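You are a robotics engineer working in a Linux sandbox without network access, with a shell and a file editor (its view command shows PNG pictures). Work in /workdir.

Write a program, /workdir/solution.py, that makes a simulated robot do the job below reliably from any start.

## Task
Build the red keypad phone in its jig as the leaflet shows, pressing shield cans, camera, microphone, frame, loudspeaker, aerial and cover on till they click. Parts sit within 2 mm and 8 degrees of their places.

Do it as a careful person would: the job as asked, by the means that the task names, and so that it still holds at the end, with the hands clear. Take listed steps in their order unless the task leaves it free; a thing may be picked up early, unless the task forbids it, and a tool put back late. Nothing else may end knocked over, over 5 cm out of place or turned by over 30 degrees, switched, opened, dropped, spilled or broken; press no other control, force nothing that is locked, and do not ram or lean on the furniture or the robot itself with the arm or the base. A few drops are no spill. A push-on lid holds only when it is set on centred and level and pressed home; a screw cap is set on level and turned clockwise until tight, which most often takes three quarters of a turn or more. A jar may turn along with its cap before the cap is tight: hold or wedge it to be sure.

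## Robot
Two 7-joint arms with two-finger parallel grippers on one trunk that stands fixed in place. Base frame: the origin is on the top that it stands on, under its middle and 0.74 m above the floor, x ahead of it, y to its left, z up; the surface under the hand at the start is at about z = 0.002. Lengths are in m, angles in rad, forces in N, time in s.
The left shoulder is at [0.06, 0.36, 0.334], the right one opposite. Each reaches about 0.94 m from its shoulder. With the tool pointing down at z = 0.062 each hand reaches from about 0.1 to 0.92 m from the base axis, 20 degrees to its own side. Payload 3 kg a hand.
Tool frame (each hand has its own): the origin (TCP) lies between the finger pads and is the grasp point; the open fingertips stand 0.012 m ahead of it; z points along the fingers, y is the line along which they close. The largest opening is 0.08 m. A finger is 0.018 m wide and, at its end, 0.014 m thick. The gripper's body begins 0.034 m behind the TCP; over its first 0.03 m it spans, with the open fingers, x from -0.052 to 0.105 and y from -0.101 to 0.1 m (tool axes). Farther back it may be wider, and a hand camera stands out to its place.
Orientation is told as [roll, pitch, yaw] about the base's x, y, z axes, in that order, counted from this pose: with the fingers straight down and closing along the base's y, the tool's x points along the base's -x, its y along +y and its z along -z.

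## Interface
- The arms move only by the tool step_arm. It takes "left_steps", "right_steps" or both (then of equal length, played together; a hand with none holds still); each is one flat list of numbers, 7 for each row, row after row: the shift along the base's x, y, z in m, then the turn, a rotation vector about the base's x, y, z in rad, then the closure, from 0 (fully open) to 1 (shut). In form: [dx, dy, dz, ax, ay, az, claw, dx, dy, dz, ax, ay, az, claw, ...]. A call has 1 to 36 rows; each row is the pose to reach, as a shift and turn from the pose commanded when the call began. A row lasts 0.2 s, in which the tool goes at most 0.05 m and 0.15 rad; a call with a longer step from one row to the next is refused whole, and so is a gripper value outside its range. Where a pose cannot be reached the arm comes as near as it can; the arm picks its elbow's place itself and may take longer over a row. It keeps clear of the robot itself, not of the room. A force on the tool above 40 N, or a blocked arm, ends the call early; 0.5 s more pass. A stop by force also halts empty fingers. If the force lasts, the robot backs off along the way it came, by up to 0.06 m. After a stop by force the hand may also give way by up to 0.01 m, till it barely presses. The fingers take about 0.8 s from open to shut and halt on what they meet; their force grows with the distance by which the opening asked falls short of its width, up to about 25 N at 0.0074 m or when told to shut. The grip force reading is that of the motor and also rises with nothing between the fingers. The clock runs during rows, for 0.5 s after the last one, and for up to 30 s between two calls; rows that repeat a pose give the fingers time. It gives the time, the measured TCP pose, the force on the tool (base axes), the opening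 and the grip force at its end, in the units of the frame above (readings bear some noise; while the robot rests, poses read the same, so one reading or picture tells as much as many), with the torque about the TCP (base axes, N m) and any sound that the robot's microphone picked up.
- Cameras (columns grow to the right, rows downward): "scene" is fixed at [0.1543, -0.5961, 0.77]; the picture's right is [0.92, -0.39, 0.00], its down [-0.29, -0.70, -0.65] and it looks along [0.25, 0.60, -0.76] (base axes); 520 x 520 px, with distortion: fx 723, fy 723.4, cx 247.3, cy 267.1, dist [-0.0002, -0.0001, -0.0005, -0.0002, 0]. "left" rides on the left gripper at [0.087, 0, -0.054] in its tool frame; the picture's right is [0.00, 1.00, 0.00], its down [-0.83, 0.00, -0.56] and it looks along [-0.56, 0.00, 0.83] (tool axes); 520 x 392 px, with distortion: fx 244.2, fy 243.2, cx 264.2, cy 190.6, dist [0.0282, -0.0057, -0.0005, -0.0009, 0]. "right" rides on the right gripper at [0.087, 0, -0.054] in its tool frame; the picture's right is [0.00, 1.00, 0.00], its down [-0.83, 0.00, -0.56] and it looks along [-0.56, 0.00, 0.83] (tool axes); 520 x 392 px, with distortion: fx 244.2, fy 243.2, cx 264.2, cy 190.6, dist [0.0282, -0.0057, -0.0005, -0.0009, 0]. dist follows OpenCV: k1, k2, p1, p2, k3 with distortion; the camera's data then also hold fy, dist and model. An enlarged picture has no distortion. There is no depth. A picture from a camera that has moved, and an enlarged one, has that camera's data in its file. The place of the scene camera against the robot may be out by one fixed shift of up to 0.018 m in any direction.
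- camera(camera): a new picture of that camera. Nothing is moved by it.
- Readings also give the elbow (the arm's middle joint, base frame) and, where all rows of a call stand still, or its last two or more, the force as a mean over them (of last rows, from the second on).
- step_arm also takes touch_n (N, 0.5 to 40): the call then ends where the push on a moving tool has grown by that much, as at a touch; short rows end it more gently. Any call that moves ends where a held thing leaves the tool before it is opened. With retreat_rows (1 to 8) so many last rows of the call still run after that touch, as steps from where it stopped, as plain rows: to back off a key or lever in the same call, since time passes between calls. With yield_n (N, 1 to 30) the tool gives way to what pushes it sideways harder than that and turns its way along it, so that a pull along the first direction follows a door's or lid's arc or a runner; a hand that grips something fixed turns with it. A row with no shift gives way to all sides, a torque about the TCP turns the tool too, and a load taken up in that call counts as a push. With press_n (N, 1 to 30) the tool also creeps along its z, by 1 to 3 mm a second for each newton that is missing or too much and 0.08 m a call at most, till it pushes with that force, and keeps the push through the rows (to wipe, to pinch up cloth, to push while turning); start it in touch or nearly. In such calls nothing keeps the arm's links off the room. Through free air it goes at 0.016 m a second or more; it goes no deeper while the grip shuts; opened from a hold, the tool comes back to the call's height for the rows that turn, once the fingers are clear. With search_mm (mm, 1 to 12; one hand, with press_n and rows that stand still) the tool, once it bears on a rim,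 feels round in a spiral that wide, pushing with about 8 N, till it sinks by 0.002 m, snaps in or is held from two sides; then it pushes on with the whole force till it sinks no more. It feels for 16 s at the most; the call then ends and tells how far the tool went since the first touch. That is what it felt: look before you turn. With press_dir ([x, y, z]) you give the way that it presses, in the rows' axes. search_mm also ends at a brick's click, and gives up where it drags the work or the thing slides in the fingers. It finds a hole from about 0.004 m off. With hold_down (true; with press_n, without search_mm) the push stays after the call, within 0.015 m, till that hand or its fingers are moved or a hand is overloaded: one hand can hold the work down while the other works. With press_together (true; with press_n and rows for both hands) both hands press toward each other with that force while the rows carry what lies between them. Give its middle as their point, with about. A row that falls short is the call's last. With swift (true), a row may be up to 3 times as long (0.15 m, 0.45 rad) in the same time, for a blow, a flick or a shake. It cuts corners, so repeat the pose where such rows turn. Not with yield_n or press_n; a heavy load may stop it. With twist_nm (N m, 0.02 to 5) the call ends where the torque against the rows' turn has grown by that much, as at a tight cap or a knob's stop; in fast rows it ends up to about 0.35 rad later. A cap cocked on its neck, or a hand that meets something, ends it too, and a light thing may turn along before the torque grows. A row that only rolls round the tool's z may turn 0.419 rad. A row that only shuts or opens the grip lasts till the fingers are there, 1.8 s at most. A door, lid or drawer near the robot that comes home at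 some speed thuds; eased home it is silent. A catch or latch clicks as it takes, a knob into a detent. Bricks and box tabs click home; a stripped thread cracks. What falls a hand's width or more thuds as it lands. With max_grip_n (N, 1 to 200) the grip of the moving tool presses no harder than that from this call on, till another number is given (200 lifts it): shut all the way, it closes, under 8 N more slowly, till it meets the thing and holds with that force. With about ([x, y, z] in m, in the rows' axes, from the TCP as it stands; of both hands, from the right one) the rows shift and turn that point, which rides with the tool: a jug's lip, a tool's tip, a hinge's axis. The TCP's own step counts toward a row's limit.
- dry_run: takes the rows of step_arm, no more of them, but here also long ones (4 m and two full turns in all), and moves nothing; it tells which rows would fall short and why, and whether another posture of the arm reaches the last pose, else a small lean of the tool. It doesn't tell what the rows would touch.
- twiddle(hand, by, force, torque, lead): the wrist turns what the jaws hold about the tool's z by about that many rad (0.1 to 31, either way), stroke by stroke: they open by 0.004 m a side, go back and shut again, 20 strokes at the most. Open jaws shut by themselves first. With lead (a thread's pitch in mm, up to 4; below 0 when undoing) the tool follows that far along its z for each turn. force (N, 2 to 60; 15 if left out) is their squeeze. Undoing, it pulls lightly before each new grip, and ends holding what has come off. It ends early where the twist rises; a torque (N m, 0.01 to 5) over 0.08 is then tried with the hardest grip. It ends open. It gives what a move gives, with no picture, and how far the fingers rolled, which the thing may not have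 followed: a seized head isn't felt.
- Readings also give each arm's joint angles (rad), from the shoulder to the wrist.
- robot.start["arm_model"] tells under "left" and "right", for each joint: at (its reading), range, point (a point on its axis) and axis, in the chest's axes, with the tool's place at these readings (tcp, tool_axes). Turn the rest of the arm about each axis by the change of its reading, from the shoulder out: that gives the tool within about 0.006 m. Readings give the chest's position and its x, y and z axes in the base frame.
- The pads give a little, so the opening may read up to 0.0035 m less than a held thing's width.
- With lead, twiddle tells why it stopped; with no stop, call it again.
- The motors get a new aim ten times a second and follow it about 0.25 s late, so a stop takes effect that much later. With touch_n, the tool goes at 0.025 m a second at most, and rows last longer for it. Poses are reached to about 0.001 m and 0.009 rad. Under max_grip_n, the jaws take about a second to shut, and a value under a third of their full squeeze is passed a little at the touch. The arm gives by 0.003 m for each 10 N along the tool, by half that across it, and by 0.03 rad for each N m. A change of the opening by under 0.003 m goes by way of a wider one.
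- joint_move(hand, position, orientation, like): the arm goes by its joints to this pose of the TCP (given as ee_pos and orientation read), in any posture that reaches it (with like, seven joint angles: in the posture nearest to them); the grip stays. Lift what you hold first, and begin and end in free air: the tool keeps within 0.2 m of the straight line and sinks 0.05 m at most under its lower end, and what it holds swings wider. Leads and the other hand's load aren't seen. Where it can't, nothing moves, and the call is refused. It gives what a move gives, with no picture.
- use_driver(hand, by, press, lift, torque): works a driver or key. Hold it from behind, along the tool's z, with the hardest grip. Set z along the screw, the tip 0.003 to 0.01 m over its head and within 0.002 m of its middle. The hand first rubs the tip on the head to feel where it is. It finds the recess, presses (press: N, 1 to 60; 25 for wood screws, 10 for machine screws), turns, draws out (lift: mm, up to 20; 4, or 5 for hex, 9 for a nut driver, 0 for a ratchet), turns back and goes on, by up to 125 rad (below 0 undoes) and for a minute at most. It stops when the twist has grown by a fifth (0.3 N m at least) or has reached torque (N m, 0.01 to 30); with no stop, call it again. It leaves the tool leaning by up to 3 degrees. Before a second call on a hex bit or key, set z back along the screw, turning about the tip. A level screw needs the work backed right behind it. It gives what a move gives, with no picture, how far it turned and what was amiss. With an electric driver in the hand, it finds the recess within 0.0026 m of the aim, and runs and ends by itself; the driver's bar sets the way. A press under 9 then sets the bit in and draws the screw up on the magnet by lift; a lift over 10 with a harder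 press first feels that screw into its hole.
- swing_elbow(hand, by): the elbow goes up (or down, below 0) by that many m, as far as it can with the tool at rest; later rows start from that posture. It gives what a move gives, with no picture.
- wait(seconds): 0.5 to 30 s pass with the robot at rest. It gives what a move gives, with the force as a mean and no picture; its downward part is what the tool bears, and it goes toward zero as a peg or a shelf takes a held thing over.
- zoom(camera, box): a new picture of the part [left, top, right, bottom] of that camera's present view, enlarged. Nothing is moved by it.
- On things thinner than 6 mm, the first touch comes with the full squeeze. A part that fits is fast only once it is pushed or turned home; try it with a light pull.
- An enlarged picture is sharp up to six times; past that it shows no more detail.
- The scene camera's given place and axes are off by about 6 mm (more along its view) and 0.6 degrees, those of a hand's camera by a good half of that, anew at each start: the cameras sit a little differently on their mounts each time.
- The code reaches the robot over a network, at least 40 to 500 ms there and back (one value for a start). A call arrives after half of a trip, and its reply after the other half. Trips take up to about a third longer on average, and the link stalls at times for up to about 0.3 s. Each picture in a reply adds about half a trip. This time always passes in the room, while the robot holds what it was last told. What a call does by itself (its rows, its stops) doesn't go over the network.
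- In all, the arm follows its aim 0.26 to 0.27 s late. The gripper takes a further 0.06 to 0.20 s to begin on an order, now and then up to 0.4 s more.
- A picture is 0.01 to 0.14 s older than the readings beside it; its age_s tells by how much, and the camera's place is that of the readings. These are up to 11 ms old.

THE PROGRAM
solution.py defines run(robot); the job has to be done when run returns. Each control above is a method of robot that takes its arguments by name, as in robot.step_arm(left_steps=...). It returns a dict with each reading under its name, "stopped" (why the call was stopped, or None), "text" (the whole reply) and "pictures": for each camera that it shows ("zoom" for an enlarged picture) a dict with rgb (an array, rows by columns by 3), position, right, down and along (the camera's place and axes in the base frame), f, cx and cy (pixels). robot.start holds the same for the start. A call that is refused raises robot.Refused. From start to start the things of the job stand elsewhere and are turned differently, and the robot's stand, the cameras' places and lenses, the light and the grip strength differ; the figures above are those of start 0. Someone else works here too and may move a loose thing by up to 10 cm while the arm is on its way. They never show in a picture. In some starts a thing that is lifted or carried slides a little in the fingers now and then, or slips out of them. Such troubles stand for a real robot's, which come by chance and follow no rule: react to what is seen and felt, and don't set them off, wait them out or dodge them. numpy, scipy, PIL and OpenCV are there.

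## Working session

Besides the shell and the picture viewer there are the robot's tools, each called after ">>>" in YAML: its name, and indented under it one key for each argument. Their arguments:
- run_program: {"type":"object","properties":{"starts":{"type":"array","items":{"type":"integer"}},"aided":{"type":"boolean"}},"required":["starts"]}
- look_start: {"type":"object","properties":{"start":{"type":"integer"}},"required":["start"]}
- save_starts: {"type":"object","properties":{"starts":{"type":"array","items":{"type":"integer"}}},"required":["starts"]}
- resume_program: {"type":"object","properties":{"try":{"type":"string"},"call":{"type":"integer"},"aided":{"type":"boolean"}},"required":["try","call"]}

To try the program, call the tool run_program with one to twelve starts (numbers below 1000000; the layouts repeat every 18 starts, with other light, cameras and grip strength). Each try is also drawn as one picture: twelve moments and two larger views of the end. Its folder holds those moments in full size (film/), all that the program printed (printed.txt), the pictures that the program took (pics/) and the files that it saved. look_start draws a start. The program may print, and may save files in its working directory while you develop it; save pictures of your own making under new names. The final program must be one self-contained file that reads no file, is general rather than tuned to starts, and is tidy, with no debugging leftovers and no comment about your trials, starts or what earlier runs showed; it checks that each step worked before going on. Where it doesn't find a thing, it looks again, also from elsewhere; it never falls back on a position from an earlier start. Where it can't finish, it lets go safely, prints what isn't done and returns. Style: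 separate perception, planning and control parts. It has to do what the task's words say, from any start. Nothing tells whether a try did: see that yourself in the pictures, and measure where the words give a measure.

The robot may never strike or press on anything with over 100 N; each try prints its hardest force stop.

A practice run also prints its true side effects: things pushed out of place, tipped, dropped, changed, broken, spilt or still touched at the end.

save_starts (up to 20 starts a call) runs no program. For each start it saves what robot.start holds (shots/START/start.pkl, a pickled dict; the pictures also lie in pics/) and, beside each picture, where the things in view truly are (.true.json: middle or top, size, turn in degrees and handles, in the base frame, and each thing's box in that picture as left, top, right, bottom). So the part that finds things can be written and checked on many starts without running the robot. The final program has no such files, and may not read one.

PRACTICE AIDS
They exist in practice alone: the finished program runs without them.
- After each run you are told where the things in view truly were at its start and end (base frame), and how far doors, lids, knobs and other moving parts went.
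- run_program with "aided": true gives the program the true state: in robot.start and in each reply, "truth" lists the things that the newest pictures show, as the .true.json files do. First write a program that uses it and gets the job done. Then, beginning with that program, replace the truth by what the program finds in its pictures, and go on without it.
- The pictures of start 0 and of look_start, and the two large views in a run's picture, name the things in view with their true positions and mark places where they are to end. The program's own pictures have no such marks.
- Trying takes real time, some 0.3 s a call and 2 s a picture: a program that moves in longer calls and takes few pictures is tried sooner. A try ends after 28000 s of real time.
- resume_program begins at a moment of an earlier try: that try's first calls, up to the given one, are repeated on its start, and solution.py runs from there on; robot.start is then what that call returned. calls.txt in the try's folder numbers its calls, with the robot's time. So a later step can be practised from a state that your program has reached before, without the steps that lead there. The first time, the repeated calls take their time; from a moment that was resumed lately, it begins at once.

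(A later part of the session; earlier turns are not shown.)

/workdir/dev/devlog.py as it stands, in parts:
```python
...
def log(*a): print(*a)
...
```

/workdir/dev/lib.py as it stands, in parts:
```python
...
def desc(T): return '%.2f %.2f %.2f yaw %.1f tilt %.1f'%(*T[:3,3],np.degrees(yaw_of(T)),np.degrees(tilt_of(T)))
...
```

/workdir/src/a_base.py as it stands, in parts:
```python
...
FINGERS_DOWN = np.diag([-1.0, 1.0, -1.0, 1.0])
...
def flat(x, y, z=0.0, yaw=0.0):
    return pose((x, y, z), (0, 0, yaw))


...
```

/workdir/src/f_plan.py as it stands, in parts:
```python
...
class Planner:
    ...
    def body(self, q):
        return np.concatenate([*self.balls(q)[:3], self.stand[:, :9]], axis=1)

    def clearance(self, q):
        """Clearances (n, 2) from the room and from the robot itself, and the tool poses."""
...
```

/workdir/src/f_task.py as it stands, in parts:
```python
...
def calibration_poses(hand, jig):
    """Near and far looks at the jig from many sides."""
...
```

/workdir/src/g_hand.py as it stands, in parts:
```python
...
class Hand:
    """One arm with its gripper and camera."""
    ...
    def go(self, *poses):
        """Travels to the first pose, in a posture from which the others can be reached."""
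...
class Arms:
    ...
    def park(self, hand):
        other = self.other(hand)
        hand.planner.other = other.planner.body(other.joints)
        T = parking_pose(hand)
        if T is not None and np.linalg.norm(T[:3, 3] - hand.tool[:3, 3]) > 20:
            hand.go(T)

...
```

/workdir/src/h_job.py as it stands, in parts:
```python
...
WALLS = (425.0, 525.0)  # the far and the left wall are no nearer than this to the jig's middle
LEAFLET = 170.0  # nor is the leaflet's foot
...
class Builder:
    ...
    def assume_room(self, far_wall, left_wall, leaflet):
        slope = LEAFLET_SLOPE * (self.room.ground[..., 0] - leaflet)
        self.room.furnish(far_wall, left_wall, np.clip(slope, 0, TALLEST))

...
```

```bash
cd /workdir && cat src/d_find.py src/d_survey.py
```

```text
# ======================================================================================
# Perception: searching for a model anywhere in the pictures from one camera place
# ======================================================================================


class Sheet:
    """The pictures from one camera place, laid out on a level plane. Rows run along y, columns along x."""

    PLANE = 10.0
    DIRECTIONS = 8

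    def __init__(self, views, middle, half_size, cell):
        self.views, self.cell, self.eye = views, cell, views[0].camera[:3, 3]
        self.corner = np.array(middle[:2]) - half_size
        size = np.ceil(2 * np.broadcast_to(half_size, 2) / cell / 8).astype(int) * 8
        self.image, self.valid = np.zeros((*size[::-1], 3), np.float32), np.zeros(size[::-1], bool)
        corners = np.float32([(0, 0), (size[0], 0), size, (0, size[1])]) / 4 + np.float32(size) * 3 / 8
        coarse = self.ground(np.moveaxis(np.mgrid[3.5:size[1]:8, 3.5:size[0]:8][::-1], 0, -1))
        for view in views:
            seen = np.kron(view.sees(coarse, margin=6), np.ones((8, 8), bool))
            warp = cv2.getPerspectiveTransform(corners, np.float32(view.project(self.ground(corners))))
            self.image[seen] = cv2.warpPerspective(view.image, warp, tuple(map(int, size)), borderMode=cv2.BORDER_REPLICATE,
                                                   flags=cv2.INTER_LINEAR | cv2.WARP_INVERSE_MAP)[seen]
            self.valid |= seen
        self.levels = {}

    def ground(self, cells):
        xy = self.corner + cells * self.cell
        return np.concatenate([xy, np.full((*xy.shape[:-1], 1), self.PLANE)], axis=-1)

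    def level(self, shrink):
        """The sheet at a coarser scale, and per direction how clear an edge lies at or next to each cell."""
        if shrink not in self.levels:
            image = cv2.resize(self.image, None, fx=1 / shrink, fy=1 / shrink, interpolation=cv2.INTER_AREA)
            valid = cv2.erode(np.uint8(self.valid[::shrink, ::shrink]), np.ones((3, 3)))
            gx, gy = (cv2.Sobel(image, cv2.CV_32F, k, 1 - k, scale=1 / 8) for k in (1, 0))
            xx, xy, yy = ((a * b).sum(-1) for a, b in ((gx, gx), (gx, gy), (gy, gy)))
            edges = []
            for angle in np.arange(self.DIRECTIONS) * 2 * np.pi / self.DIRECTIONS:
                along = (xx - yy) * np.float32(np.cos(angle)) + 2 * xy * np.float32(np.sin(angle))
                edge = np.maximum(along / (xx + yy + 0.045**2), 0) * valid
                edges.append(np.uint8(40 * edge + 60 * cv2.dilate(edge, np.ones((3, 3)))))
            self.levels[shrink] = image, valid, edges
        return self.levels[shrink]

    def maps(self, model, cells_per_radius):
        """The scale that suits the model, and at that scale the maps of edges and of the model's colours."""
        shrink = int(np.clip(2 ** np.round(np.log2(model.radius / cells_per_radius / self.cell)), 1, 8))
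        image, valid, edges = self.level(shrink)
        return shrink, edges, [np.uint8(100 * colour_match(image, shade) * valid) for shade in model.template[3]]

    def direction(self, normals):
        angles = np.arctan2(normals[..., 1], normals[..., 0])
        return np.round(angles / np.pi * self.DIRECTIONS).astype(int) % self.DIRECTIONS

    def search(self, model, rest, count):
        """The likeliest level poses of a thing whose underside is at about the height rest, with their scores."""
        shrink, edges, faces = self.maps(model, 22)
        rows, columns = edges[0].shape
        top = rest + model.patches[0].z
        scale = (self.eye[2] - self.PLANE) / (self.eye[2] - top) / self.cell / shrink
        pad = int(model.radius * scale) + 2
        edges, faces = ([np.pad(m, pad).astype(np.uint16) for m in maps] for maps in (edges, faces))
        points, normals, spots, _, shade_of = model.template

        def total(maps, which, offsets):
            sums = np.zeros((rows, columns), np.uint16)
            for k, (x, y) in zip(which, np.round(offsets[:, :2] * scale).astype(int) + pad):
                sums += maps[k][y:y + rows, x:x + columns]
            return sums.astype(np.float32) / (100 * len(which))

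        period = 2 * np.pi / model.symmetry if model.symmetry else 1e-3
        best, yaws = np.zeros((2, rows, columns), np.float32)
        for yaw in np.linspace(0, period, int(period * model.radius * scale / 2.2) + 1, endpoint=False):
            turn = flat(0, 0, 0, yaw)
            score = total(edges, self.direction(apply(turn, normals)), apply(turn, points))
            score *= total(faces, shade_of, apply(turn, spots))
            yaws[score > best] = yaw
            np.maximum(best, score, out=best)
        found = []
        for _ in range(count):
            row, column = np.unravel_index(best.argmax(), best.shape)
            ray = self.ground(np.array([column, row]) * shrink + (shrink - 1) / 2) - self.eye
            middle = self.eye + ray * (top - self.eye[2]) / ray[2]
            found.append((float(best[row, column]), flat(*middle[:2], rest, yaws[row, column])))
            cv2.circle(best, (int(column), int(row)), int(0.6 * model.radius * scale) + 1, 0, -1)
        return found

    def rate(self, model, maps, turns, places):
        """Scores for many poses, given as rotation matrices (n, 3, 3) and positions (n, 3)."""
        shrink, edges, faces = maps
        points, normals, spots, _, shade_of = model.template

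        def cells(local):
            rays = local @ turns.transpose(0, 2, 1) + (places - self.eye)[:, None]
            xy = self.eye[:2] + rays[..., :2] * (self.PLANE - self.eye[2]) / rays[..., 2:]
            return ((xy - self.corner) / self.cell + 0.5) / shrink

        def mean(layers, which, at):
            at = np.clip(at.astype(int), 0, np.array(layers[0].shape[::-1]) - 1)
            return np.array(layers)[which, at[..., 1], at[..., 0]].mean(1) / 100

        at = cells(points)
        along = cells(points + np.cross(UP, normals)) - at
        return mean(edges, self.direction(along[..., ::-1] * [1, -1]), at) * mean(faces, shade_of, cells(spots))


def close_sheet(view, model, T, spare):
    """A sheet of one picture, round a thing at T."""
    eye = view.camera[:3, 3]
    stretch = (eye[2] - Sheet.PLANE) / (eye[2] - T[2, 3] - model.size[2])
    return Sheet([view], eye + stretch * (T[:3, 3] - eye), stretch * (model.radius + spare), model.radius / 44)


def hunt(model, T, views, cover=()):
    """The pose of a thing that may lie aslant near T, by trying many poses and narrowing down on the best."""
    random = np.random.default_rng(0)
    sheets = [close_sheet(view, model, T, 25) for view in views]
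    ray = T[:3, 3] - sheets[0].eye
    spread = np.array([1.0, 1.0, 6.0, 0.35, 0.35, 0.15])
    guesses = random.normal(0, spread, (6000, 6)) + [0, 0, 3, 0, 0, 0]
    for detail, rounds in ((11, (0.4, 0.3, 0.2)), (22, (0.15, 0.1, 0.06))):
        maps = [sheet.maps(model, detail) for sheet in sheets]
        for share in rounds:
            turns = Rotation.from_rotvec(guesses[:, 3:]).as_matrix() @ T[:3, :3]
            places = T[:3, 3] + guesses[:, :3] + guesses[:, 2:3] * [*ray[:2] / ray[2], 0]
            places += model.size[2] * (T[:3, 2] - turns[:, :, 2])
            score = np.prod([sheet.rate(model, m, turns, places) for sheet, m in zip(sheets, maps)], axis=0)
            best = np.argsort(-score)[:150]
            guesses = np.vstack([guesses[best], np.repeat(guesses[best], 12, 0) + random.normal(0, share * spread, (1800, 6))])
    fits = []
    for i in best[::25]:
        start = pose(places[i])
        start[:3, :3] = turns[i]
        fits.append(fit(model, fit(model, start, views, 1.0, FREE, cover).pose, views, 0.7, FREE, cover))
    return max(fits, key=lambda f: f.score)


def measure(model, T, views, cover=()):
    """The pose of a thing near T from two pictures, the steeper one first."""
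    result = resolve(model, T, views, cover)
    if model.symmetry == 1 and model.radius < 20:
        turned = fit(model, result.pose @ flat(0, 0, 0, np.pi), views, 0.7, FREE, cover)
        result = max(result, turned, key=lambda f: f.support)
    if result.support < 0.65:
        result = max(result, hunt(model, T, views, cover), key=lambda f: f.score)
    return result


def laid_flat(model, T, views, levels, cover=()):
    """A pose that is level but for noise, fitted as level, and on one of the levels if it is near that."""
    if tilt_of(T) > max(0.025, 0.7 / model.radius):
        return T
    T = fit(model, levelled(T), views, 0.7, UPRIGHT, cover).pose
    rise = min(np.array(levels) - T[2, 3], key=abs)
    return fit(model, along_sight(T, views[-1], rise), views[-1:], 0.7, LEVEL, cover).pose if abs(rise) < 1 else T


def measure_held(model, view, held):
    """Fits a part in the fingers, in the tool's frame. As they close it may ride up, but hardly across."""
    freedom = np.array([0.2, 1, 3, 0.1, 0.1, 0.3]) if model.radius < 25 else np.array([3, 3, 3, 0.05, 0.05, 0.1])
    fits = []
    for rise, reach in ((0, 1.5), (-1.5, 1.5), (1.5, 1.5), (0, 4)):
        fits.append(fit(model, view.tool @ pose((0, 0, rise)) @ held, [view], reach, freedom, axes=view.tool))
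        if fits[-1].support > 0.7:
            break
    best = max(fits, key=lambda f: f.support)
    return replace(best, pose=inverse(view.tool) @ best.pose)


# ======================================================================================
# Perception: the bench
# ======================================================================================

TALLEST, LEAFLET_SLOPE = 275.0, 1.38


def sightings(model, sheets, rest, enough=0.6):
    """The places where the pictures may show the thing, as (score, pose), the likeliest first."""
    found = []
    for sheet in list(sheets):
        for match, T in sheet.search(model, rest, 3):
            views = [view for view in sheet.views if view.sees(model.rim(T)).mean() > 0.1]
            if views and match > 0.25:
                result = fit(model, T, views, 1.5 + model.radius / 20)
                found.append((match * result.score, result.pose))
        if any(score > enough for score, _ in found):
            sheets.insert(0, sheets.pop(sheets.index(sheet)))
            break
    return sorted(found, key=lambda sighting: -sighting[0])


def apart(A, B):
    return np.linalg.norm(A[:2, 3] - B[:2, 3])


def is_low(rgb):
    """Nothing tall on the bench is blue or green."""
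    return is_green(rgb) | ((rgb[..., 2] > 1.6 * rgb[..., 0]) & (rgb[..., 2] > 60))


def covers(model, T, points, margin=0.0):
    """Whether the points lie over or under the thing's outline, grown by the margin."""
    local = apply(inverse(levelled(T)), np.concatenate([points[..., :2], 0 * points[..., :1]], axis=-1))
    return np.all(np.abs(local[..., :2]) < model.size[:2] / 2 + margin, axis=-1)


class Ground:
    """Where the mats lie, where they are bare, and what stands tall on them."""

    CELL = 2.5
    CORNER = np.array([0.0, -1000.0])
    SHAPE = (400, 800)

    def __init__(self, views):
        self.views = views
        xy = np.moveaxis(np.indices(self.SHAPE), 0, -1) * self.CELL + self.CORNER
        self.points = np.dstack([xy, np.full(self.SHAPE, MAT_TOP)])
        self.blue, self.green = (self._large_areas(test) for test in (is_blue, is_green))
        self.blue_mat, self.green_mat = self._hull(self.blue), self._hull(self.green)

    def _large_areas(self, test):
        seen = np.any([view.shows(test, self.points) for view in self.views], axis=0)
        labels, _ = label(binary_opening(seen, iterations=2))
        return (labels > 0) & (np.bincount(labels.ravel())[labels] * self.CELL**2 > 9000)

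    def _hull(self, cells):
        hull = np.zeros(self.SHAPE, np.uint8)
        if cells.any():
            cv2.fillConvexPoly(hull, cv2.convexHull(np.int32(np.argwhere(cells)[:, ::-1])), 1)
        return hull > 0

    def cell_of(self, points):
        cells = np.round((points[..., :2] - self.CORNER) / self.CELL).astype(int)
        return tuple(np.moveaxis(np.clip(cells, 0, np.array(self.SHAPE) - 1), -1, 0))

    def height_at(self, points):
        cells = self.cell_of(points)
        return MAT_TOP * (self.blue_mat[cells] | self.green_mat[cells])

    def tall_things(self, flat_things, where):
        """Heights at the points of all that hides the mats and is not known to be flat."""
        blue_zone, green_zone = (np.maximum.accumulate(mat, axis=0) for mat in (self.blue_mat, self.green_mat))
        green_zone = np.maximum.accumulate(green_zone[:, ::-1], axis=1)[:, ::-1]
        hidden = (blue_zone | green_zone) & ~self.blue & ~self.green
        for model, T in flat_things:
            hidden &= ~covers(model, T, self.points, 6)
        hidden = binary_opening(hidden, iterations=4)
        ahead = np.cumsum(hidden, axis=0)
        depth = (ahead - np.maximum.accumulate(ahead * ~hidden, axis=0)) * self.CELL
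        limit = np.where(blue_zone, np.minimum(LEAFLET_SLOPE * depth, TALLEST), TALLEST * hidden)
        heights = limit[self.cell_of(where)]
        for z in np.arange(TALLEST, 20, -15):
            points = np.dstack([where, np.full(heights.shape, z)])
            past = [view.shows(is_low, points) for view in self.views]
            heights[np.any(past, axis=0) & (heights > z)] = z
        return heights


class Bench:
    """What is known of the things on the bench."""

    def __init__(self):
        self.jig, self.trays, self.parts = phone_kit()
        self.ground = None
        self.stands = []  # the pedestals that the parts have left

    def loose(self):
        return [part for part in self.parts if not part.fitted]

    def things(self, but=()):
        known = [thing for thing in [self.jig, *self.trays, *self.parts] if thing.pose is not None]
        return [(thing.model, thing.pose) for thing in known if thing not in but] + self.stands

    def neighbours(self, part, T):
        """The other parts that may hide some of this one at T."""
        return [(other.model, other.pose) for other in self.parts if other is not part and other.pose is not None
                and np.linalg.norm(other.pose[:2, 3] - T[:2, 3]) < other.model.radius + part.model.radius + 8]

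    def find_jig(self, sheets):
        leads = sightings(self.jig.model, sheets, MAT_TOP)
        if leads and leads[0][0] > 0.4:
            self.jig.pose = self.jig.model.turned_to(leads[0][1], -np.pi / 2)
        return self.jig.pose is not None

    def find_part(self, part, sheets, least):
        """Takes the best sighting that is at least this good. Of poses that look alike, it keeps the part's own."""
        leads = [T for score, T in sightings(part.model, sheets, part.rest) if score > least]
        if leads:
            yaw = -np.pi / 2 if part.pose is None else yaw_of(part.pose)
            part.leads = [T for i, T in enumerate(leads) if all(apart(T, before) > 12 for before in leads[:i])][:4]
            part.leads = [part.model.turned_to(T, yaw) for T in part.leads]
            part.pose = part.leads.pop(0)
        return bool(leads)

    def find_trays(self, sheets):
        for tray in self.trays:
            own = [part.pose[:3, 3] for part in self.loose() if part.tray is tray and part.pose is not None]
            leads = [(score * covers(tray.model, T, np.reshape(own, (-1, 3)), -8).sum(), T)
                     for score, T in sightings(tray.model, sheets, MAT_TOP, enough=1.0)]
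            score, T = max(leads, key=lambda lead: lead[0], default=(0, None))
            if score > 0.2 * max(len(own), 1):
                tray.pose = tray.model.turned_to(T, -np.pi / 2)

    def take_stock(self, sheets):
        for part in self.parts:
            self.find_part(part, sheets, 0.25)
        self.find_trays(sheets)
        for part in self.parts:
            if part.pose is not None and part.tray and part.tray.pose is not None:
                part.pose = part.model.turned_to(part.pose, yaw_of(part.tray.pose))

    def blocker(self, part):
        """A loose part that lies on this one or on the jig."""
        for other in self.loose():
            if other is not part and other.pose is not None and other.model.radius < 40:
                rim = other.model.rim(other.pose)
                on_part = other.model.radius < part.model.radius and covers(part.model, part.pose, rim, 3).any()
                if on_part or covers(self.jig.model, self.jig.pose, rim, -1).any():
                    return other
        return None

    def measure_hosts(self, views):
        """Fits the parts that carry others anew: they shift a little under each press."""
        for part in self.parts:
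            if part.fitted and any(other.host is part for other in self.loose()):
                result = fit(part.model, part.pose, views, 1.0, UPRIGHT, self.neighbours(part, part.pose))
                log("   host", part.name, desc(inverse(part.pose) @ result.pose), "sup %.2f vis %.2f" % (result.support, result.visible), "z %.2f" % result.pose[2, 3])
                if result.support > 0.5 and result.visible > 0.08:
                    part.pose = at_height(result.pose, part.place[2, 3])
            elif part.fitted:
                part.pose = part.place


def misfit(part):
    """How far the part's outline lies from its place: sideways, and upward."""
    T = part.model.turned_to(part.pose, yaw_of(part.place))
    off = part.model.rim(T) - part.model.rim(part.place)
    return np.linalg.norm(off.mean(0)[:2]) + part.model.radius * abs(wrap(yaw_of(T) - yaw_of(part.place))) / 2, off[:, 2].max()
```

```bash
cd /workdir && cat dev/build.sh dev/devlog.py dev/devrun.py dev/lib.py dev/r_can.py dev/ed.py; cat runs/034_start4/printed.txt | tail -40; cat runs/034_start7/printed.txt | tail -30
```

```text
#!/bin/bash
# dev/build.sh [extra.py] : src + dev helpers + extras -> solution.py.  R=runs/NNN_startK/state_CALL.pk dev/build.sh resumes from that checkpoint
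cd /workdir; cat src/[a-z]_*.py dev/devlog.py dev/devrun.py "$@" > solution.py
if [ -n "$R" ]; then echo "RESUME = '/workdir/$R'" >> solution.py; fi
python -m py_compile solution.py; python -m pyflakes solution.py 2>/dev/null | grep -v redefinition | head


import pickle, time
np.set_printoptions(suppress=True,linewidth=170,precision=2)
D=np.radians
def desc(T): return '%.2f %.2f %.2f yaw %.1f tilt %.1f'%(*T[:3,3],np.degrees(yaw_of(T)),np.degrees(tilt_of(T)))
def log(*a): print(*a)
_kept=[0]
def keep(name,views,**data):
    _kept[0]+=1
    vs=[dict(jpg=cv2.imencode('.jpg',np.uint8(np.clip(np.exp(v.image)-19.5,0,255)),[1,97])[1],f=v.focal,cx=v.centre[0],cy=v.centre[1],tool=v.tool,opening=v.opening,mount=v.eye.mount,gain=v.eye.focal_gain) for v in views]
    pickle.dump(dict(views=vs,**data),open('%03d_%s.pkl'%(_kept[0],name.replace(' ','_')),'wb'))

# ---- dev only: checkpoints and resuming ----
import copy, zlib
RESUME = None
_calls = [0]
_call = Link.call
def _counted(self, control, **a):
    r = _call(self, control, **a); _calls[0] += 1
    if r.get('heard'): log('      heard', r['heard'], 'at call', _calls[0], control)
    if r.get('stopped'): log('      stopped', r['stopped'], 'at call', _calls[0], control)
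    for t in r.get('truth') or []: TRUTH[t['name']] = t
    return r
TRUTH = {}
Link.call = _counted
_install = Builder.install
def _save(b):
    things = [b.bench.jig, *b.bench.trays, *b.bench.parts]
    g = b.bench.ground
    st = dict(calls=_calls[0], start={k: v for k, v in b.start.items() if k != 'pictures'}, sounds=b.link.sounds,
              reply={k: v for k, v in b.link.reply.items() if k != 'pictures'},
              things={t.name: {k: v for k, v in vars(t).items() if k in ('pose', 'leads', 'fitted', 'failed_grasps', 'stand')} for t in things},
              stands=[([t.name for t in things if t.model is m][0], T) for m, T in b.bench.stands],
              ground=(g.blue, g.green, g.blue_mat, g.green_mat), room=(b.room.far_wall, b.room.left_wall, b.room.heights.astype('f4')),
              hands=[dict(eye=vars(h.eye), other=h.planner.other, asked_opening=h.asked_opening, reluctance=h.reluctance, unfit=h in b.arms.unfit) for h in b.arms.hands])
    open('state_%04d.pk' % _calls[0], 'wb').write(zlib.compress(pickle.dumps(st), 1))
def _saving(self, part):
    _save(self); log(' -- try', part.name, 'call', _calls[0], 'real %.0f' % (time.time() - _t0))
    return _install(self, part)
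Builder.install = _saving
_init = Builder.__init__
def _keeping(self, robot):
    _init(self, robot); self.start = robot.start
Builder.__init__ = _keeping
_t0 = time.time()
def restore(path, robot=None):
    st = pickle.loads(zlib.decompress(open(path, 'rb').read()))
    class R: start = st['start']
    b = Builder(R); b.link.robot = robot; b.link.reply = st['reply']; b.link.sounds = st['sounds']; _calls[0] = st['calls']
    things = {t.name: t for t in [b.bench.jig, *b.bench.trays, *b.bench.parts]}
    for n, d in st['things'].items(): vars(things[n]).update(d)
    b.bench.stands = [(things[n].model, T) for n, T in st['stands']]
    g = b.bench.ground = Ground([]) if False else Ground.__new__(Ground)
    g.points = np.dstack([np.moveaxis(np.indices(g.SHAPE), 0, -1) * g.CELL + g.CORNER, np.full(g.SHAPE, MAT_TOP)])
    g.blue, g.green, g.blue_mat, g.green_mat = st['ground']; b.room.furnish(*st['room'])
    for h, d in zip(b.arms.hands, st['hands']):
        vars(h.eye).update(d['eye']); h.planner.other = d['other']; h.asked_opening = d['asked_opening']; h.reluctance = d['reluctance']
        if d['unfit']: b.arms.unfit.append(h)
    return b
_run = run
def run(robot):
    if not RESUME: return _run(robot)
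    b = restore(RESUME, robot); b.build(); b.finish()
import glob,pickle,sys,time
for f in sorted(glob.glob('/workdir/src/[a-z]_*.py')): exec(compile(open(f).read(),f,'exec'))
from PIL import Image
sys.path.insert(0,'/workdir/dev')
from mont import mont
np.set_printoptions(suppress=True,linewidth=170,precision=2)
D=np.radians
def eye0():
    e=Eye(); e.mount=NOMINAL_MOUNT@pose((.78,.56,-4.66),np.array([-1.54,-3.38,2.88])/1000); return e
def loadview(f,eye,bias=(-1.04,-.63,-.15,1.08e-3,.69e-3,-.21e-3)):
    p=pickle.load(open(f,'rb')); C=np.eye(4); C[:3,:3]=Rotation.from_matrix(np.array([p['right'],p['down'],p['along']]).T).as_matrix(); C[:3,3]=np.array(p['position'])*1000
    b=np.array(bias); C[:3,:3]=pose(turn=-b[3:])[:3,:3]@C[:3,:3]; C[:3,3]-=b[:3]
    v=View(p,eye,C@inverse(NOMINAL_MOUNT),1000*p.get('width',.08)); v.name=f.split('/')[-1]; return v
def rgb(v,g=1): return (255*(np.clip(np.exp(v.image)-20,0,255)/255)**(1/g)).astype('u1')
def overlay(v,items,g=1,cover=()):
    im=rgb(v,g).copy()
    for m,T in items:
        t=Trace(m,T,v,.6,cover); o,w=t.nearest(.25)
        for u,wi in zip(t.pixels,w): cv2.circle(im,(int(u[0]*16),int(u[1]*16)),18,(0,255,0) if wi>.4 else (255,0,255),-1,cv2.LINE_AA,4)
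    return im
def desc(T): return '%.2f %.2f %.2f yaw %.1f tilt %.1f'%(*T[:3,3],np.degrees(yaw_of(T)),np.degrees(tilt_of(T)))
def loadv2(f,eye):
    p=pickle.load(open(f,'rb')); v=View(p,eye,p['tool'],1000*p['width']); v.name=f.split('/')[-1]; return v
def ortho(v,T,x0,x1,y0,y1,z,res=.1):
    g=np.mgrid[y1:y0:-res,x0:x1:res]; P=apply(T,np.dstack([g[1],g[0],np.full(g[0].shape,z)])); px=v.project(P)
    ok=np.all((px>0)&(px<PICTURE-1),-1); return v.sample(px),ok
def log(*a): print(*a)
NAMES={'front shell':'shell','keypad':'keypad','display':'display','earpiece':'earpiece','circuit board':'board','vibration motor':'motor','earphone jack':'jack','torch module':'torch','sim card':'sim','phone battery':'battery','large shield can':'lcan','small shield can':'scan','phone camera':'camera','microphone':'microphone','inner frame':'frame','round loudspeaker':'speaker','aerial':'aerial','back cover':'cover'}
def survey(k):
    s=pickle.load(open(f'/workdir/surveys/{k}.pkl','rb')); eyes={'left':Eye(),'right':Eye()}
    s['V']=[]
    for st in s['st']:
        e=eyes[st['side']]; e.balance(st['views'][4]['rgb']); s['V'].append([View(d,e,d['tool'],1000*d['width']) for d in st['views']])
    return s
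def sheet_rgb(sh,g=1): 
    im=np.clip(np.exp(sh.image)-20,0,255)*sh.valid[...,None]; return np.ascontiguousarray(np.uint8(255*(im/255)**(1/g)).transpose(1,0,2)[::-1,::-1])
def truth_poses(s):
    out={}
    for n,t in s['truth'].items():
        if n in NAMES: out[NAMES[n]]=flat(t['centre'][0]*1000,t['centre'][1]*1000,t['foot_top_z'][0]*1000,D(t['yaw']))
    return out
M=dict(shell=shell_model(),earpiece=earpiece_model(),display=display_model(),keypad=keypad_model(),board=board_model(),scan=can_model(15,13,2.6),lcan=can_model(24,20,2.6),microphone=microphone_model(),camera=camera_model(),frame=frame_model(),aerial=aerial_model(),motor=motor_model(),speaker=loudspeaker_model(),sim=sim_model(),torch=torch_model(),jack=jack_model(),battery=battery_model(),cover=cover_model())
SHORT=dict(zip(['front shell','earpiece','display','keypad','circuit board','small shield can','large shield can','microphone','camera','inner frame','aerial','vibration motor','loudspeaker','SIM card','torch','earphone jack','battery','back cover'],M))
def keep(*a,**k): pass
def kept(f):
    d=pickle.load(open(f,'rb')); vs=[]
    for v in d['views']:
        e=Eye(); e.mount=v['mount']; e.focal_gain=v['gain']; vs.append(View(dict(v,rgb=cv2.imdecode(v['jpg'],1)),e,v['tool'],v['opening']))
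    d['views']=vs; return d
def run(robot):
    b=Builder(robot); b.survey()
    for t in [b.bench.jig,*b.bench.trays,*b.bench.parts]:
        if t.pose is None: log('UNSEEN',t.name)
    can=b.bench.parts[6]; _save(b); log('state',_calls[0], desc(can.pose))
    for _ in range(4):
        views=b.attempt(lambda: b.pin_down(can,*b.onlooker(can,b.plan(can,None))))
        if views: break
    log('CAN',desc(can.pose),can.pose[:3,2],TRUTH.get('large shield can'))
    _save(b); log('state',_calls[0])
    h=[h for h in b.arms.hands if h.eye is views[0].eye][0]
    keep('can_wide',[h.look(can.pose[:3,3],45)],T=can.pose)
def sub(f,a,b,n=1):
    f='/workdir/src/'+f if '/' not in f else f
    s=open(f).read(); assert a in s,(f,a); open(f,'w').write(s.replace(a,b) if n==0 else s.replace(a,b,n))
def cut(f,a,b,new):
    f='/workdir/src/'+f if '/' not in f else f
    s=open(f).read(); i=s.index(a); j=len(s) if b is None else s.index(b,i); open(f,'w').write(s[:i]+new+s[j:])
refused it found no way there; nothing moved
refused it found no way there; nothing moved
refused it found no way there; nothing moved
refused it found no way there; nothing moved
refused it found no way there; nothing moved
refused it found no way there; nothing moved
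refused it found no way there; nothing moved
refused it found no way there; nothing moved
Traceback (most recent call last):
  File "solution.py", line 2200, in run
    b=Builder(robot); b.survey()
                      ~~~~~~~~^^
  File "solution.py", line 1841, in survey
    self.calibrate(hand)
    ~~~~~~~~~~~~~~^^^^^^
  File "solution.py", line 1853, in calibrate
    self.arms.use(hand).go(T)
    ~~~~~~~~~~~~~~~~~~~~~~^^^
  File "solution.py", line 1692, in go
    raise Trouble(f"the {self.side} hand finds no way")
<run_path>.Trouble: the left hand finds no way
calibrated left 11 ('315.07 420.09 2.00 yaw -90.0 tilt 0.0', 'sup 0.79') [3.07 2.51 0.12] [4.15 2.51 1.31] 1.0024 [0.19 0.21 0.2 ]
Traceback (most recent call last):
  File "solution.py", line 2200, in run
    b=Builder(robot); b.survey()
                      ~~~~~~~~^^
  File "solution.py", line 1841, in survey
    self.calibrate(hand)
    ~~~~~~~~~~~~~~^^^^^^
  File "solution.py", line 1853, in calibrate
    self.arms.use(hand).go(T)
    ~~~~~~~~~~~~~^^^^^^
  File "solution.py", line 1783, in use
    self.park(other)
    ~~~~~~~~~^^^^^^^
  File "solution.py", line 1778, in park
    hand.go(T)
    ~~~~~~~^^^
  File "solution.py", line 1692, in go
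    raise Trouble(f"the {self.side} hand finds no way")
<run_path>.Trouble: the left hand finds no way
```

```bash
cd /workdir && tail -25 runs/034_start4/calls.txt | cut -c1-330; echo; tail -6 runs/034_start7/calls.txt | cut -c1-330; ls runs/034_start4 runs/034_start4/film; cat src/c_see.py
```

```text
35 29.5 s joint_move
36 30.6 s wait
37 30.7 s zoom
38 30.9 s zoom
39 31.1 s zoom
40 31.2 s zoom
41 31.4 s zoom
42 33.3 s joint_move
43 34.4 s wait
44 34.5 s zoom
45 34.7 s zoom
46 34.8 s zoom
47 35.0 s zoom
48 35.2 s zoom
49 39.5 s joint_move
50 47.1 s joint_move
51 52.1 s joint_move
52 55.8 s joint_move
53 56.9 s wait
54 57.0 s zoom
55 59.2 s joint_move
56 61.1 s joint_move
57 62.3 s joint_move
58 63.5 s joint_move
59 64.5 s joint_move

77 99.1 s joint_move
78 100.2 s wait
79 100.4 s zoom
80 104.3 s joint_move
81 105.4 s wait
82 105.5 s zoom
runs/034_start4:
calls.txt
film
film.png
pics
printed.txt
solution.py

runs/034_start4/film:
00_0s.png
01_5s.png
02_11s.png
03_16s.png
04_23s.png
05_30s.png
06_30s.png
07_35s.png
08_47s.png
09_56s.png
10_61s.png
11_65s.png
# ======================================================================================
# Perception: hand cameras
# ======================================================================================

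PICTURE = np.array([520, 392])
NOMINAL_FOCAL = 244.0
NOMINAL_MOUNT = np.array([[0, -0.8271, -0.5621, 86.5], [1, 0, 0, 0], [0, -0.5621, 0.8271, -53.7], [0, 0, 0, 1]])
MAT_BLUE = np.array([46, 107, 130])


def is_blue(rgb):
    red, green, blue = np.moveaxis(np.asarray(rgb, np.float32), -1, 0)
    return (blue > 1.8 * red) & (green > 1.7 * red) & (blue > green) & (blue > 30)


def is_green(rgb):
    red, green, blue = np.moveaxis(np.asarray(rgb, np.float32), -1, 0)
    return (green > 1.35 * red) & (green > 1.08 * blue) & (green > 30)


class Eye:
    """A hand camera: how it sits on its tool, and how its reported place differs from the tool's readings."""

    def __init__(self):
        self.mount = NOMINAL_MOUNT.copy()
        self.focal_gain = 1.0
        self.colour_gain = np.ones(3)
        self.differences, self.blues = [], np.zeros((0, 3))

    def balance(self, rgb):
        """Sets the colour gains by the blue mat, where the picture shows some of it."""
        pixels = rgb[::6, ::6]
        self.blues = np.vstack([self.blues, pixels[is_blue(pixels)]])
        if len(self.blues) > 200:
            self.colour_gain = MAT_BLUE / np.median(self.blues, axis=0)

    def tool_pose(self, picture, reading):
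        """The tool's pose from the camera's reported place, which is steadier than the reading."""
        camera = np.eye(4)
        axes = np.array([picture["right"], picture["down"], picture["along"]]).T
        camera[:3, :3], camera[:3, 3] = Rotation.from_matrix(axes).as_matrix(), 1000 * np.array(picture["position"])
        expected = reading @ NOMINAL_MOUNT
        self.differences.append(np.r_[camera[:3, 3] - expected[:3, 3], rotvec(camera @ inverse(expected))])
        bias = np.mean(self.differences, axis=0)
        camera[:3, :3] = pose(turn=-bias[3:])[:3, :3] @ camera[:3, :3]
        return shifted(camera, -bias[:3]) @ inverse(NOMINAL_MOUNT)


class View:
    """One enlarged picture, with the pose of the tool and the opening of the fingers at the time."""

    def __init__(self, picture, eye, tool, opening):
        self.image = log_colour(picture["rgb"] * eye.colour_gain)
        self.focal, self.centre = picture["f"], np.array([picture["cx"], picture["cy"]])
        self.eye, self.tool, self.opening = eye, tool, opening

    @property
    def camera(self):
        return self.tool @ self.eye.mount

    def project(self, points):
        local = apply(inverse(self.camera), points)
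        return local[..., :2] / np.maximum(local[..., 2:], 1.0) * self.focal * self.eye.focal_gain + self.centre

    def pixel_size(self, point):
        return np.linalg.norm(point - self.camera[:3, 3]) / self.focal

    def sees(self, points, margin=3):
        """Whether the points lie in the picture, and not behind a finger."""
        pixels = self.project(points)
        inside = np.all((pixels > margin) & (pixels < PICTURE - 1 - margin), axis=-1)
        start = self.eye.mount[:3, 3]
        rays = apply(inverse(self.tool), points) - start
        half = self.opening / 2
        for side, (width, thickness, z0, z1) in itertools.product((-1, 1), [(9.5, 15, -12, 12.3), (14, 32, -45, -8)]):
            corners = np.array([[-width, side * (half + 0.6), z0], [width, side * (half + thickness), z1]])
            crossings = (corners.reshape(2, *[1] * (rays.ndim - 1), 3) - start) / (rays + 1e-9)
            enter, leave = crossings.min(0).max(-1), crossings.max(0).min(-1)
            inside &= (enter > leave) | (enter > 0.995)
        return inside

    def sample(self, pixels, blur=0.0):
        image = cv2.GaussianBlur(self.image, (0, 0), blur) if blur > 0.6 else self.image
        return cv2.remap(image, pixels.astype(np.float32), None, cv2.INTER_LINEAR, borderMode=cv2.BORDER_REPLICATE)

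    def shows(self, test, points):
        """Whether the points, in rows and columns, are in view and their colour passes the test."""
        return self.sees(points) & test(np.exp(self.sample(self.project(points), 0.8)) - 20)


# ======================================================================================
# Perception: fitting a model's edges to pictures
# ======================================================================================

LEVEL = np.array([50, 50, 1e-3, 1e-5, 1e-5, 1.0])  # how far a fit may go: shift along and turn about x, y, z
UPRIGHT = np.array([50, 50, 50, 1e-5, 1e-5, 1.0])
FREE = np.array([50, 50, 50, 1.0, 1.0, 1.0])


class Trace:
    """The strength of the picture's edges along short lines across a model's visible edges."""

    HALF = 14
    FAINT = 0.025

    def __init__(self, model, T, view, reach, cover=()):
        eye = view.camera[:3, 3]
        points = apply(T, model.points)
        seen = view.sees(points) & ~model.hides(model.points, apply(inverse(T), eye))
        for other, place in cover:
            seen &= ~other.hides(apply(inverse(place), points), apply(inverse(place), eye))
        self.view, self.index, points = view, np.flatnonzero(seen), points[seen]
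        self.pixels = view.project(points)
        outward = model.normals[seen] @ T[:3, :3].T
        along = unit(view.project(points + 0.1 * np.cross(T[:3, 2], outward)) - self.pixels)
        self.across = along[:, ::-1] * [1, -1]
        self.across *= np.sign(np.sum(self.across * (view.project(points + 0.1 * outward) - self.pixels), 1))[:, None]
        self.pixel_size = view.pixel_size(T[:3, 3])
        self.step = max(0.7, reach / self.pixel_size / (self.HALF - 3))
        self.offsets = np.arange(-self.HALF, self.HALF + 1) * self.step
        local = apply(inverse(view.camera), points)
        slope = np.c_[self.across * view.focal, -np.sum(self.across * (self.pixels - view.centre), 1)] / local[:, 2:]
        slope = slope @ view.camera[:3, :3].T
        self.jacobian = np.c_[slope, np.cross(points - T[:3, 3], slope)]
        self.strength = np.zeros((len(points), len(self.offsets)))
        if len(points):
            lines = self.pixels[:, None] + self.across[:, None] * self.offsets[:, None]
            sideways = np.array([-1.5, 0, 1.5])[:, None, None, None] * self.step * along[:, None]
            taps = view.sample((lines + sideways).reshape(-1, len(self.offsets), 2), 0.5 * self.step)
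            gradient = gaussian_filter1d(taps.reshape(3, *lines.shape[:2], 3).mean(0), 1.0, axis=1, order=1)
            contrast = model.contrasts[seen][:, None]
            signed = np.maximum(-np.sum(gradient * contrast, -1), 0)
            self.strength = np.where(contrast.any(-1), signed, np.linalg.norm(gradient, axis=-1))

    def peaks(self):
        """Per line, 0 to 1 at each local peak of the edge strength, and 0 elsewhere."""
        s = self.strength
        peak = (s >= np.roll(s, 1, 1)) & (s > np.roll(s, -1, 1))
        peak[:, [0, -1]] = False
        return peak * s**2 / (s**2 + self.FAINT**2) * np.sqrt(s / (s.max(1, keepdims=True, initial=0) + 1e-9))

    def nearest(self, window):
        """Per line, the offset in pixels and the weight of the best edge within about the window."""
        spread = max(window / self.pixel_size, 1.5)
        merit = self.peaks() * np.exp(-0.5 * (self.offsets / spread) ** 2)
        rows, best = np.arange(len(merit)), np.clip(merit.argmax(1), 1, 2 * self.HALF - 1)
        before, here, after = (self.strength[rows, best + k] for k in (-1, 0, 1))
        between_steps = np.clip((before - after) / (2 * (before - 2 * here + after) - 1e-9), -0.5, 0.5)
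        return self.offsets[best] + between_steps * self.step, merit[rows, best]


def moved(T, change):
    """T shifted and turned about its own origin, in base axes."""
    out = pose(turn=change[3:]) @ T
    out[:3, 3] = T[:3, 3] + change[:3]
    return out


def sweep(model, T, views, reach, cover=()):
    """The best pose on a grid of shifts and turns within the thing's own plane."""
    steps = np.linspace(-reach, reach, 11)
    turns = steps * min(1 / model.radius, 0.2 / reach) if model.symmetry else [0.0]
    grid = np.array(list(itertools.product(steps, steps, turns)))
    changes = np.c_[grid[:, :2] @ T[:3, :2].T, grid[:, 2:] * T[:3, 2]]
    score = -1e-3 * np.linalg.norm(grid, axis=1)
    for view in views:
        trace = Trace(model, T, view, 1.3 * reach, cover)
        merit = gaussian_filter1d(trace.peaks(), 1.2, axis=1, mode="constant")
        cells = np.round(changes @ trace.jacobian.T / trace.step).astype(int) + trace.HALF
        score += merit[np.arange(len(merit)), np.clip(cells, 0, 2 * trace.HALF)].sum(1)
    return moved(T, changes[score.argmax()])


@dataclass
class Fit:
    pose: np.ndarray
    support: float  # share of the visible edges that the pictures show
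    likeness: float  # share of the visible faces that have their colour
    visible: float  # share of the edges in view

    @property
    def score(self):
        return self.support * self.likeness


def fit(model, T, views, reach=3.0, freedom=LEVEL, cover=(), axes=np.eye(4)):
    """Refines a pose that is out by up to about reach. The freedom is given along the axes."""
    start, spin = T, np.kron(np.eye(2), axes[:3, :3])
    stiffness = spin @ np.diag((freedom * [1, 1, 1, 1, 1, 1 if model.symmetry else 1e-3]) ** -2) @ spin.T
    while reach > 0.7:
        T = sweep(model, T, views, reach, cover)
        reach /= 3
    for window in (0.7, 0.5, 0.35, 0.25):
        rows, targets, weights = [], [], []
        for view in views:
            trace = Trace(model, T, view, 2.5 * window, cover)
            offsets, merit = trace.nearest(window)
            noise = max(0.25, 0.8 * trace.pixel_size) / trace.pixel_size
            rows.append(trace.jacobian / noise), targets.append(offsets / noise), weights.append(merit)
        rows, targets, weights = np.vstack(rows), np.concatenate(targets), np.concatenate(weights)
        gone = np.r_[T[:3, 3] - start[:3, 3], rotvec(T @ inverse(start))]
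        change = np.zeros(6)
        for _ in range(4):
            w = weights / (1 + (targets - rows @ change) ** 2) / 4
            change = np.linalg.solve(rows.T * w @ rows + stiffness, rows.T * w @ targets - stiffness @ gone)
        T = moved(T, change)
    visible = len(weights) / len(model.points) / len(views)
    return Fit(T, float(weights.mean()) if len(weights) else 0.0, likeness(model, T, views, cover), visible)


def colour_match(seen, expected):
    """0 to 1: how alike two log colours are. Brightness counts for little."""
    difference = seen - expected
    brightness = difference.mean(-1)
    tint = difference - brightness[..., None]
    return 1 / (1 + (np.sum(tint**2, -1) / 0.25**2 + brightness**2 / 0.6**2) ** 2 / 4)


def likeness(model, T, views, cover=()):
    matches = []
    points = apply(T, model.face_points)
    for view in views:
        eye = view.camera[:3, 3]
        seen = view.sees(points) & ~model.hides(model.face_points, apply(inverse(T), eye))
        for other, place in cover:
            seen &= ~other.hides(apply(inverse(place), points), apply(inverse(place), eye))
        if seen.any():
            colours = view.sample(view.project(points[seen])[None], 1.0)[0]
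            matches.append(colour_match(colours, model.colours[model.face_owners[seen]]))
    return float(np.concatenate(matches).mean()) if matches else 0.0


def along_sight(T, view, rise):
    """T moved along the line of sight until it is higher by the rise."""
    ray = T[:3, 3] - view.camera[:3, 3]
    return shifted(T, ray * rise / ray[2])


def resolve(model, T, views, cover=(), heights=(0, -4, 4, -8, 8, -12, 12)):
    """The pose from several pictures, given one that suits the first but may be at a wrong height or slope."""
    starts = [along_sight(T, views[0], h) for h in heights if -3 < T[2, 3] + h < 32]
    fits = []
    for start in starts or [T]:
        fits.append(fit(model, fit(model, start, views, 2.0, UPRIGHT, cover).pose, views, 0.7, FREE, cover))
        if fits[-1].support > 0.75:
            break
    return max(fits, key=lambda f: f.score)


def calibrate(model, T, views):
    """Sets the mount and the focal length of the camera by pictures of a thing whose height is known."""
    eye, height = views[0].eye, T[2, 3]

    def place(unknowns):
        eye.mount, eye.focal_gain = NOMINAL_MOUNT @ pose(unknowns[:3], unknowns[3:6]), 1 + unknowns[6]
        return flat(*unknowns[7:9], height, unknowns[9])

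    def misses(unknowns):
        there = place(unknowns)
        out = [w * np.sum(across * (view.project(apply(there, points)) - pixels), 1)
               for view, points, pixels, across, w in edges]
        return np.concatenate([*out, unknowns[:7] / [8, 8, 8, 0.02, 0.02, 0.02, 0.004]])

    unknowns = np.r_[np.zeros(7), T[:2, 3], yaw_of(T)]
    for reach, rises in ((8.0, (0, -2.5, 2.5, -5, 5, -7.5, 7.5)), (2.0, (0, -1.5, 1.5)), (0.7, (0,))):
        edges, T = [], place(unknowns)
        for view in views:
            alone = max((fit(model, along_sight(T, view, rise), [view], reach, UPRIGHT) for rise in rises),
                        key=lambda f: f.support)
            trace = Trace(model, alone.pose, view, 0.7)
            offsets, merit = trace.nearest(0.3)
            pixels = trace.pixels + trace.across * offsets[:, None]
            weight = merit * trace.pixel_size / 0.25 * (alone.support > 0.55)
            edges.append((view, model.points[trace.index], pixels, trace.across, weight))
        unknowns = least_squares(misses, unknowns, loss="soft_l1", x_scale="jac").x
    return fit(model, place(unknowns), views, 0.7)
```

View /workdir/runs/034_start4/film.png

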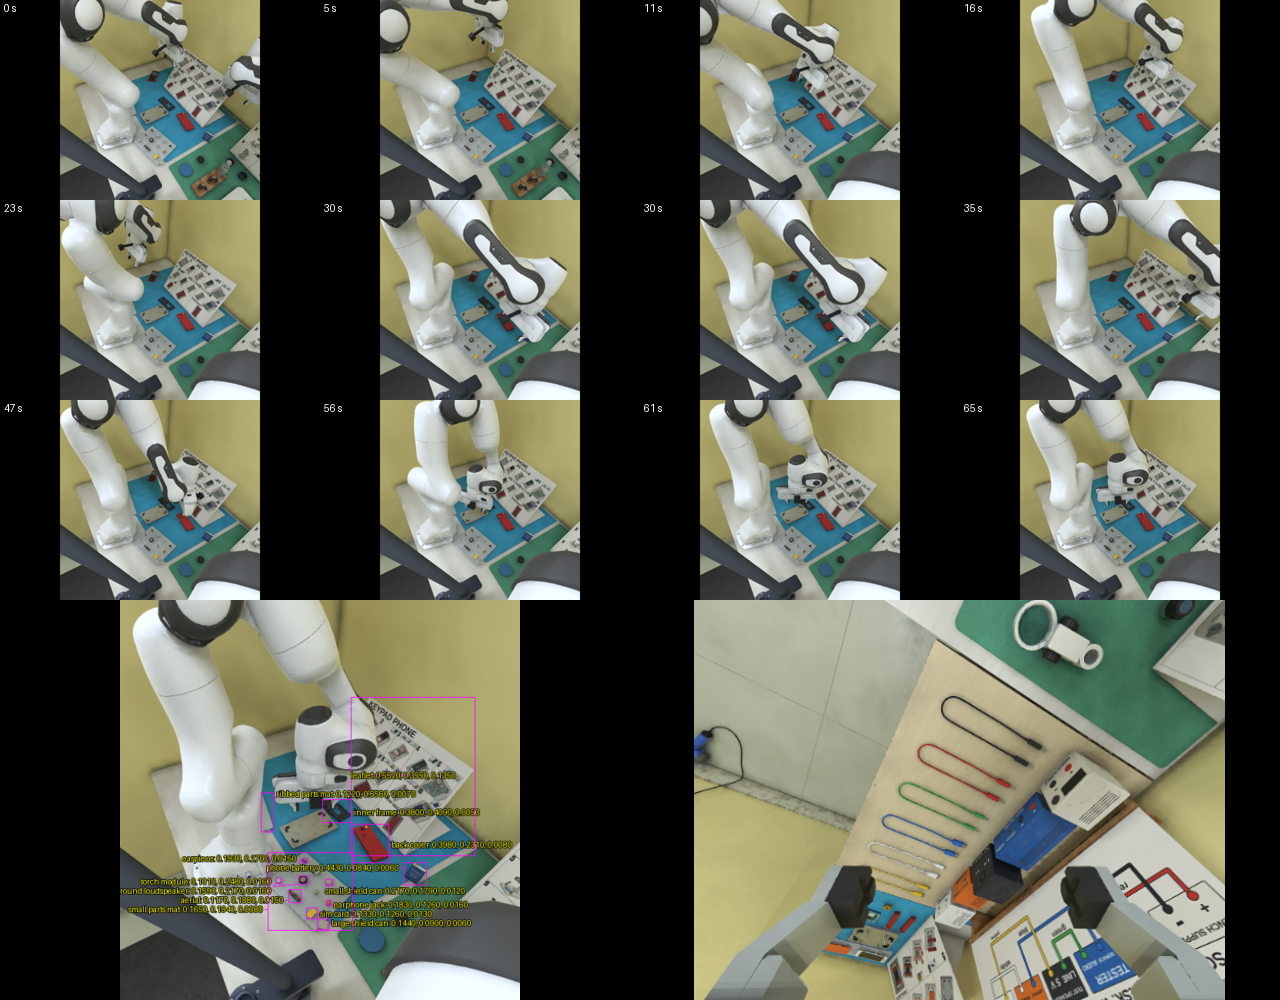

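View /workdir/runs/034_start7/film.png

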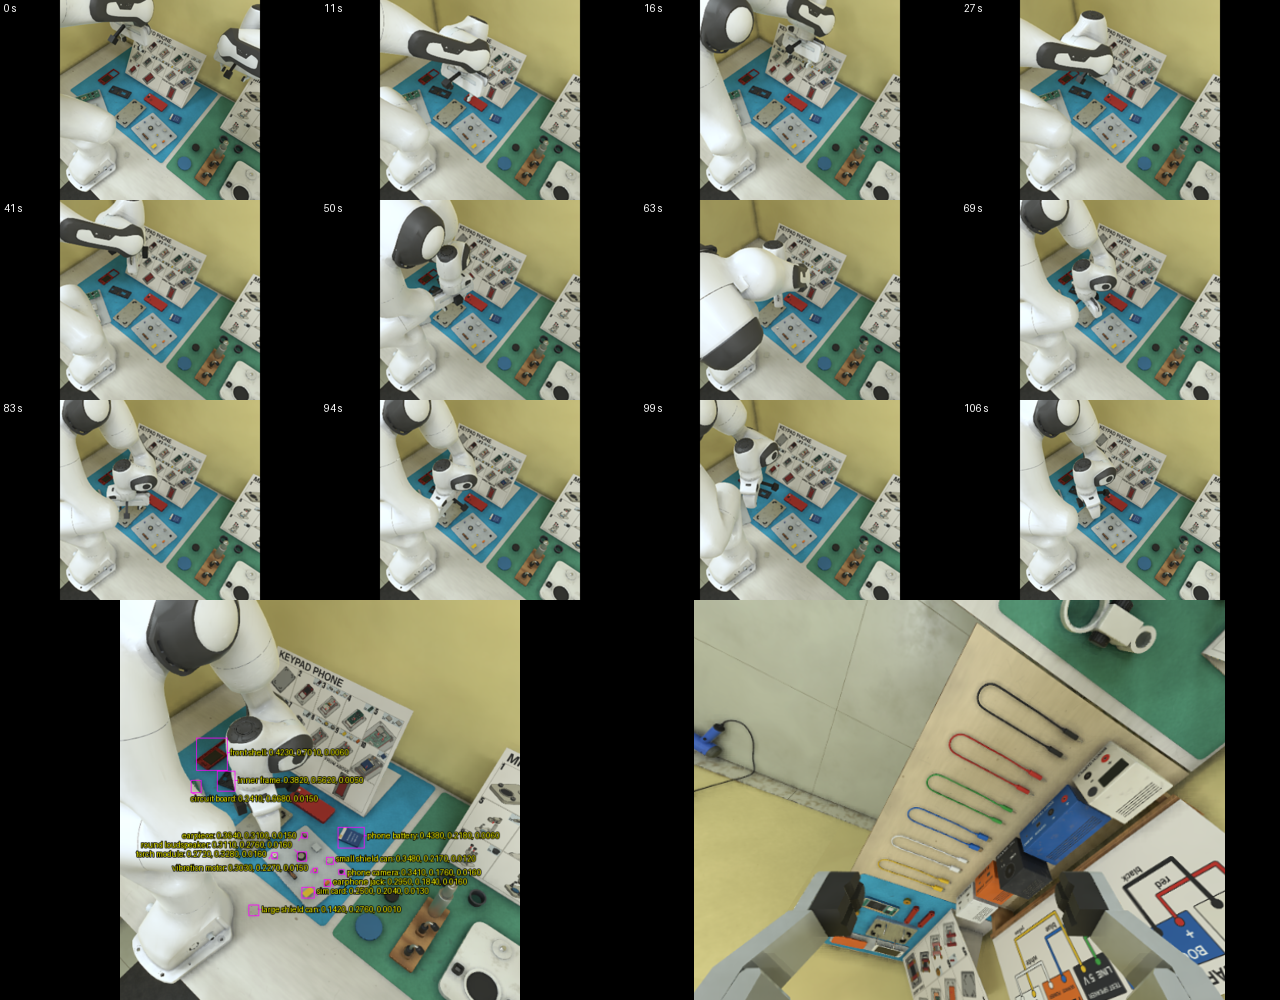

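```bash
cd /workdir
cat > tmp/r.py <<'E'
_mj=Hand.move_joints
def mj(self,T,like):
    q0=self.joints; ok=_mj(self,T,like)
    s=np.linspace(0,1,9)[:,None]; c=self.planner.clearance(q0+s*(np.array(like)-q0))[0]
    log('OK ' if ok else 'REF',q0,'->',np.array(like),'self',c[:,1].round(0),'room %.0f'%c[:,0].min(), 'got',self.joints-like if ok else '')
    MOVES.append((ok,q0,np.array(like),T)); pickle.dump(MOVES,open('moves.pkl','wb'))
    return ok
MOVES=[]
Hand.move_joints=mj
def run(robot):
    b=Builder(robot); x,y=265.,370.
    b.bench.jig.pose=flat(x,y,2,-np.pi/2); b.assume_room(x + WALLS[0], y + WALLS[1], x + LEAFLET)
    h=b.arms.hands[0]; o=b.arms.hands[1]
    poses=calibration_poses(h,b.bench.jig); h.planner.other=o.planner.body(o.joints)
    for T in poses:
        log('pose',desc(T@FINGERS_DOWN))
        try: h.go(T)
        except Trouble as t: log(t)
    try: b.arms.park(h)
    except Trouble as t: log(t)
E
sed -i 's/^    b=Builder(robot); x,y/    robot.start["arm_model"]=pickle.load(open("\/workdir\/shots\/4\/start.pkl","rb"))["arm_model"] if "arm_model" not in robot.start else robot.start["arm_model"]\n    b=Builder(robot); x,y/' tmp/r.py; dev/build.sh tmp/r.py
```

```text
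(no output)
```

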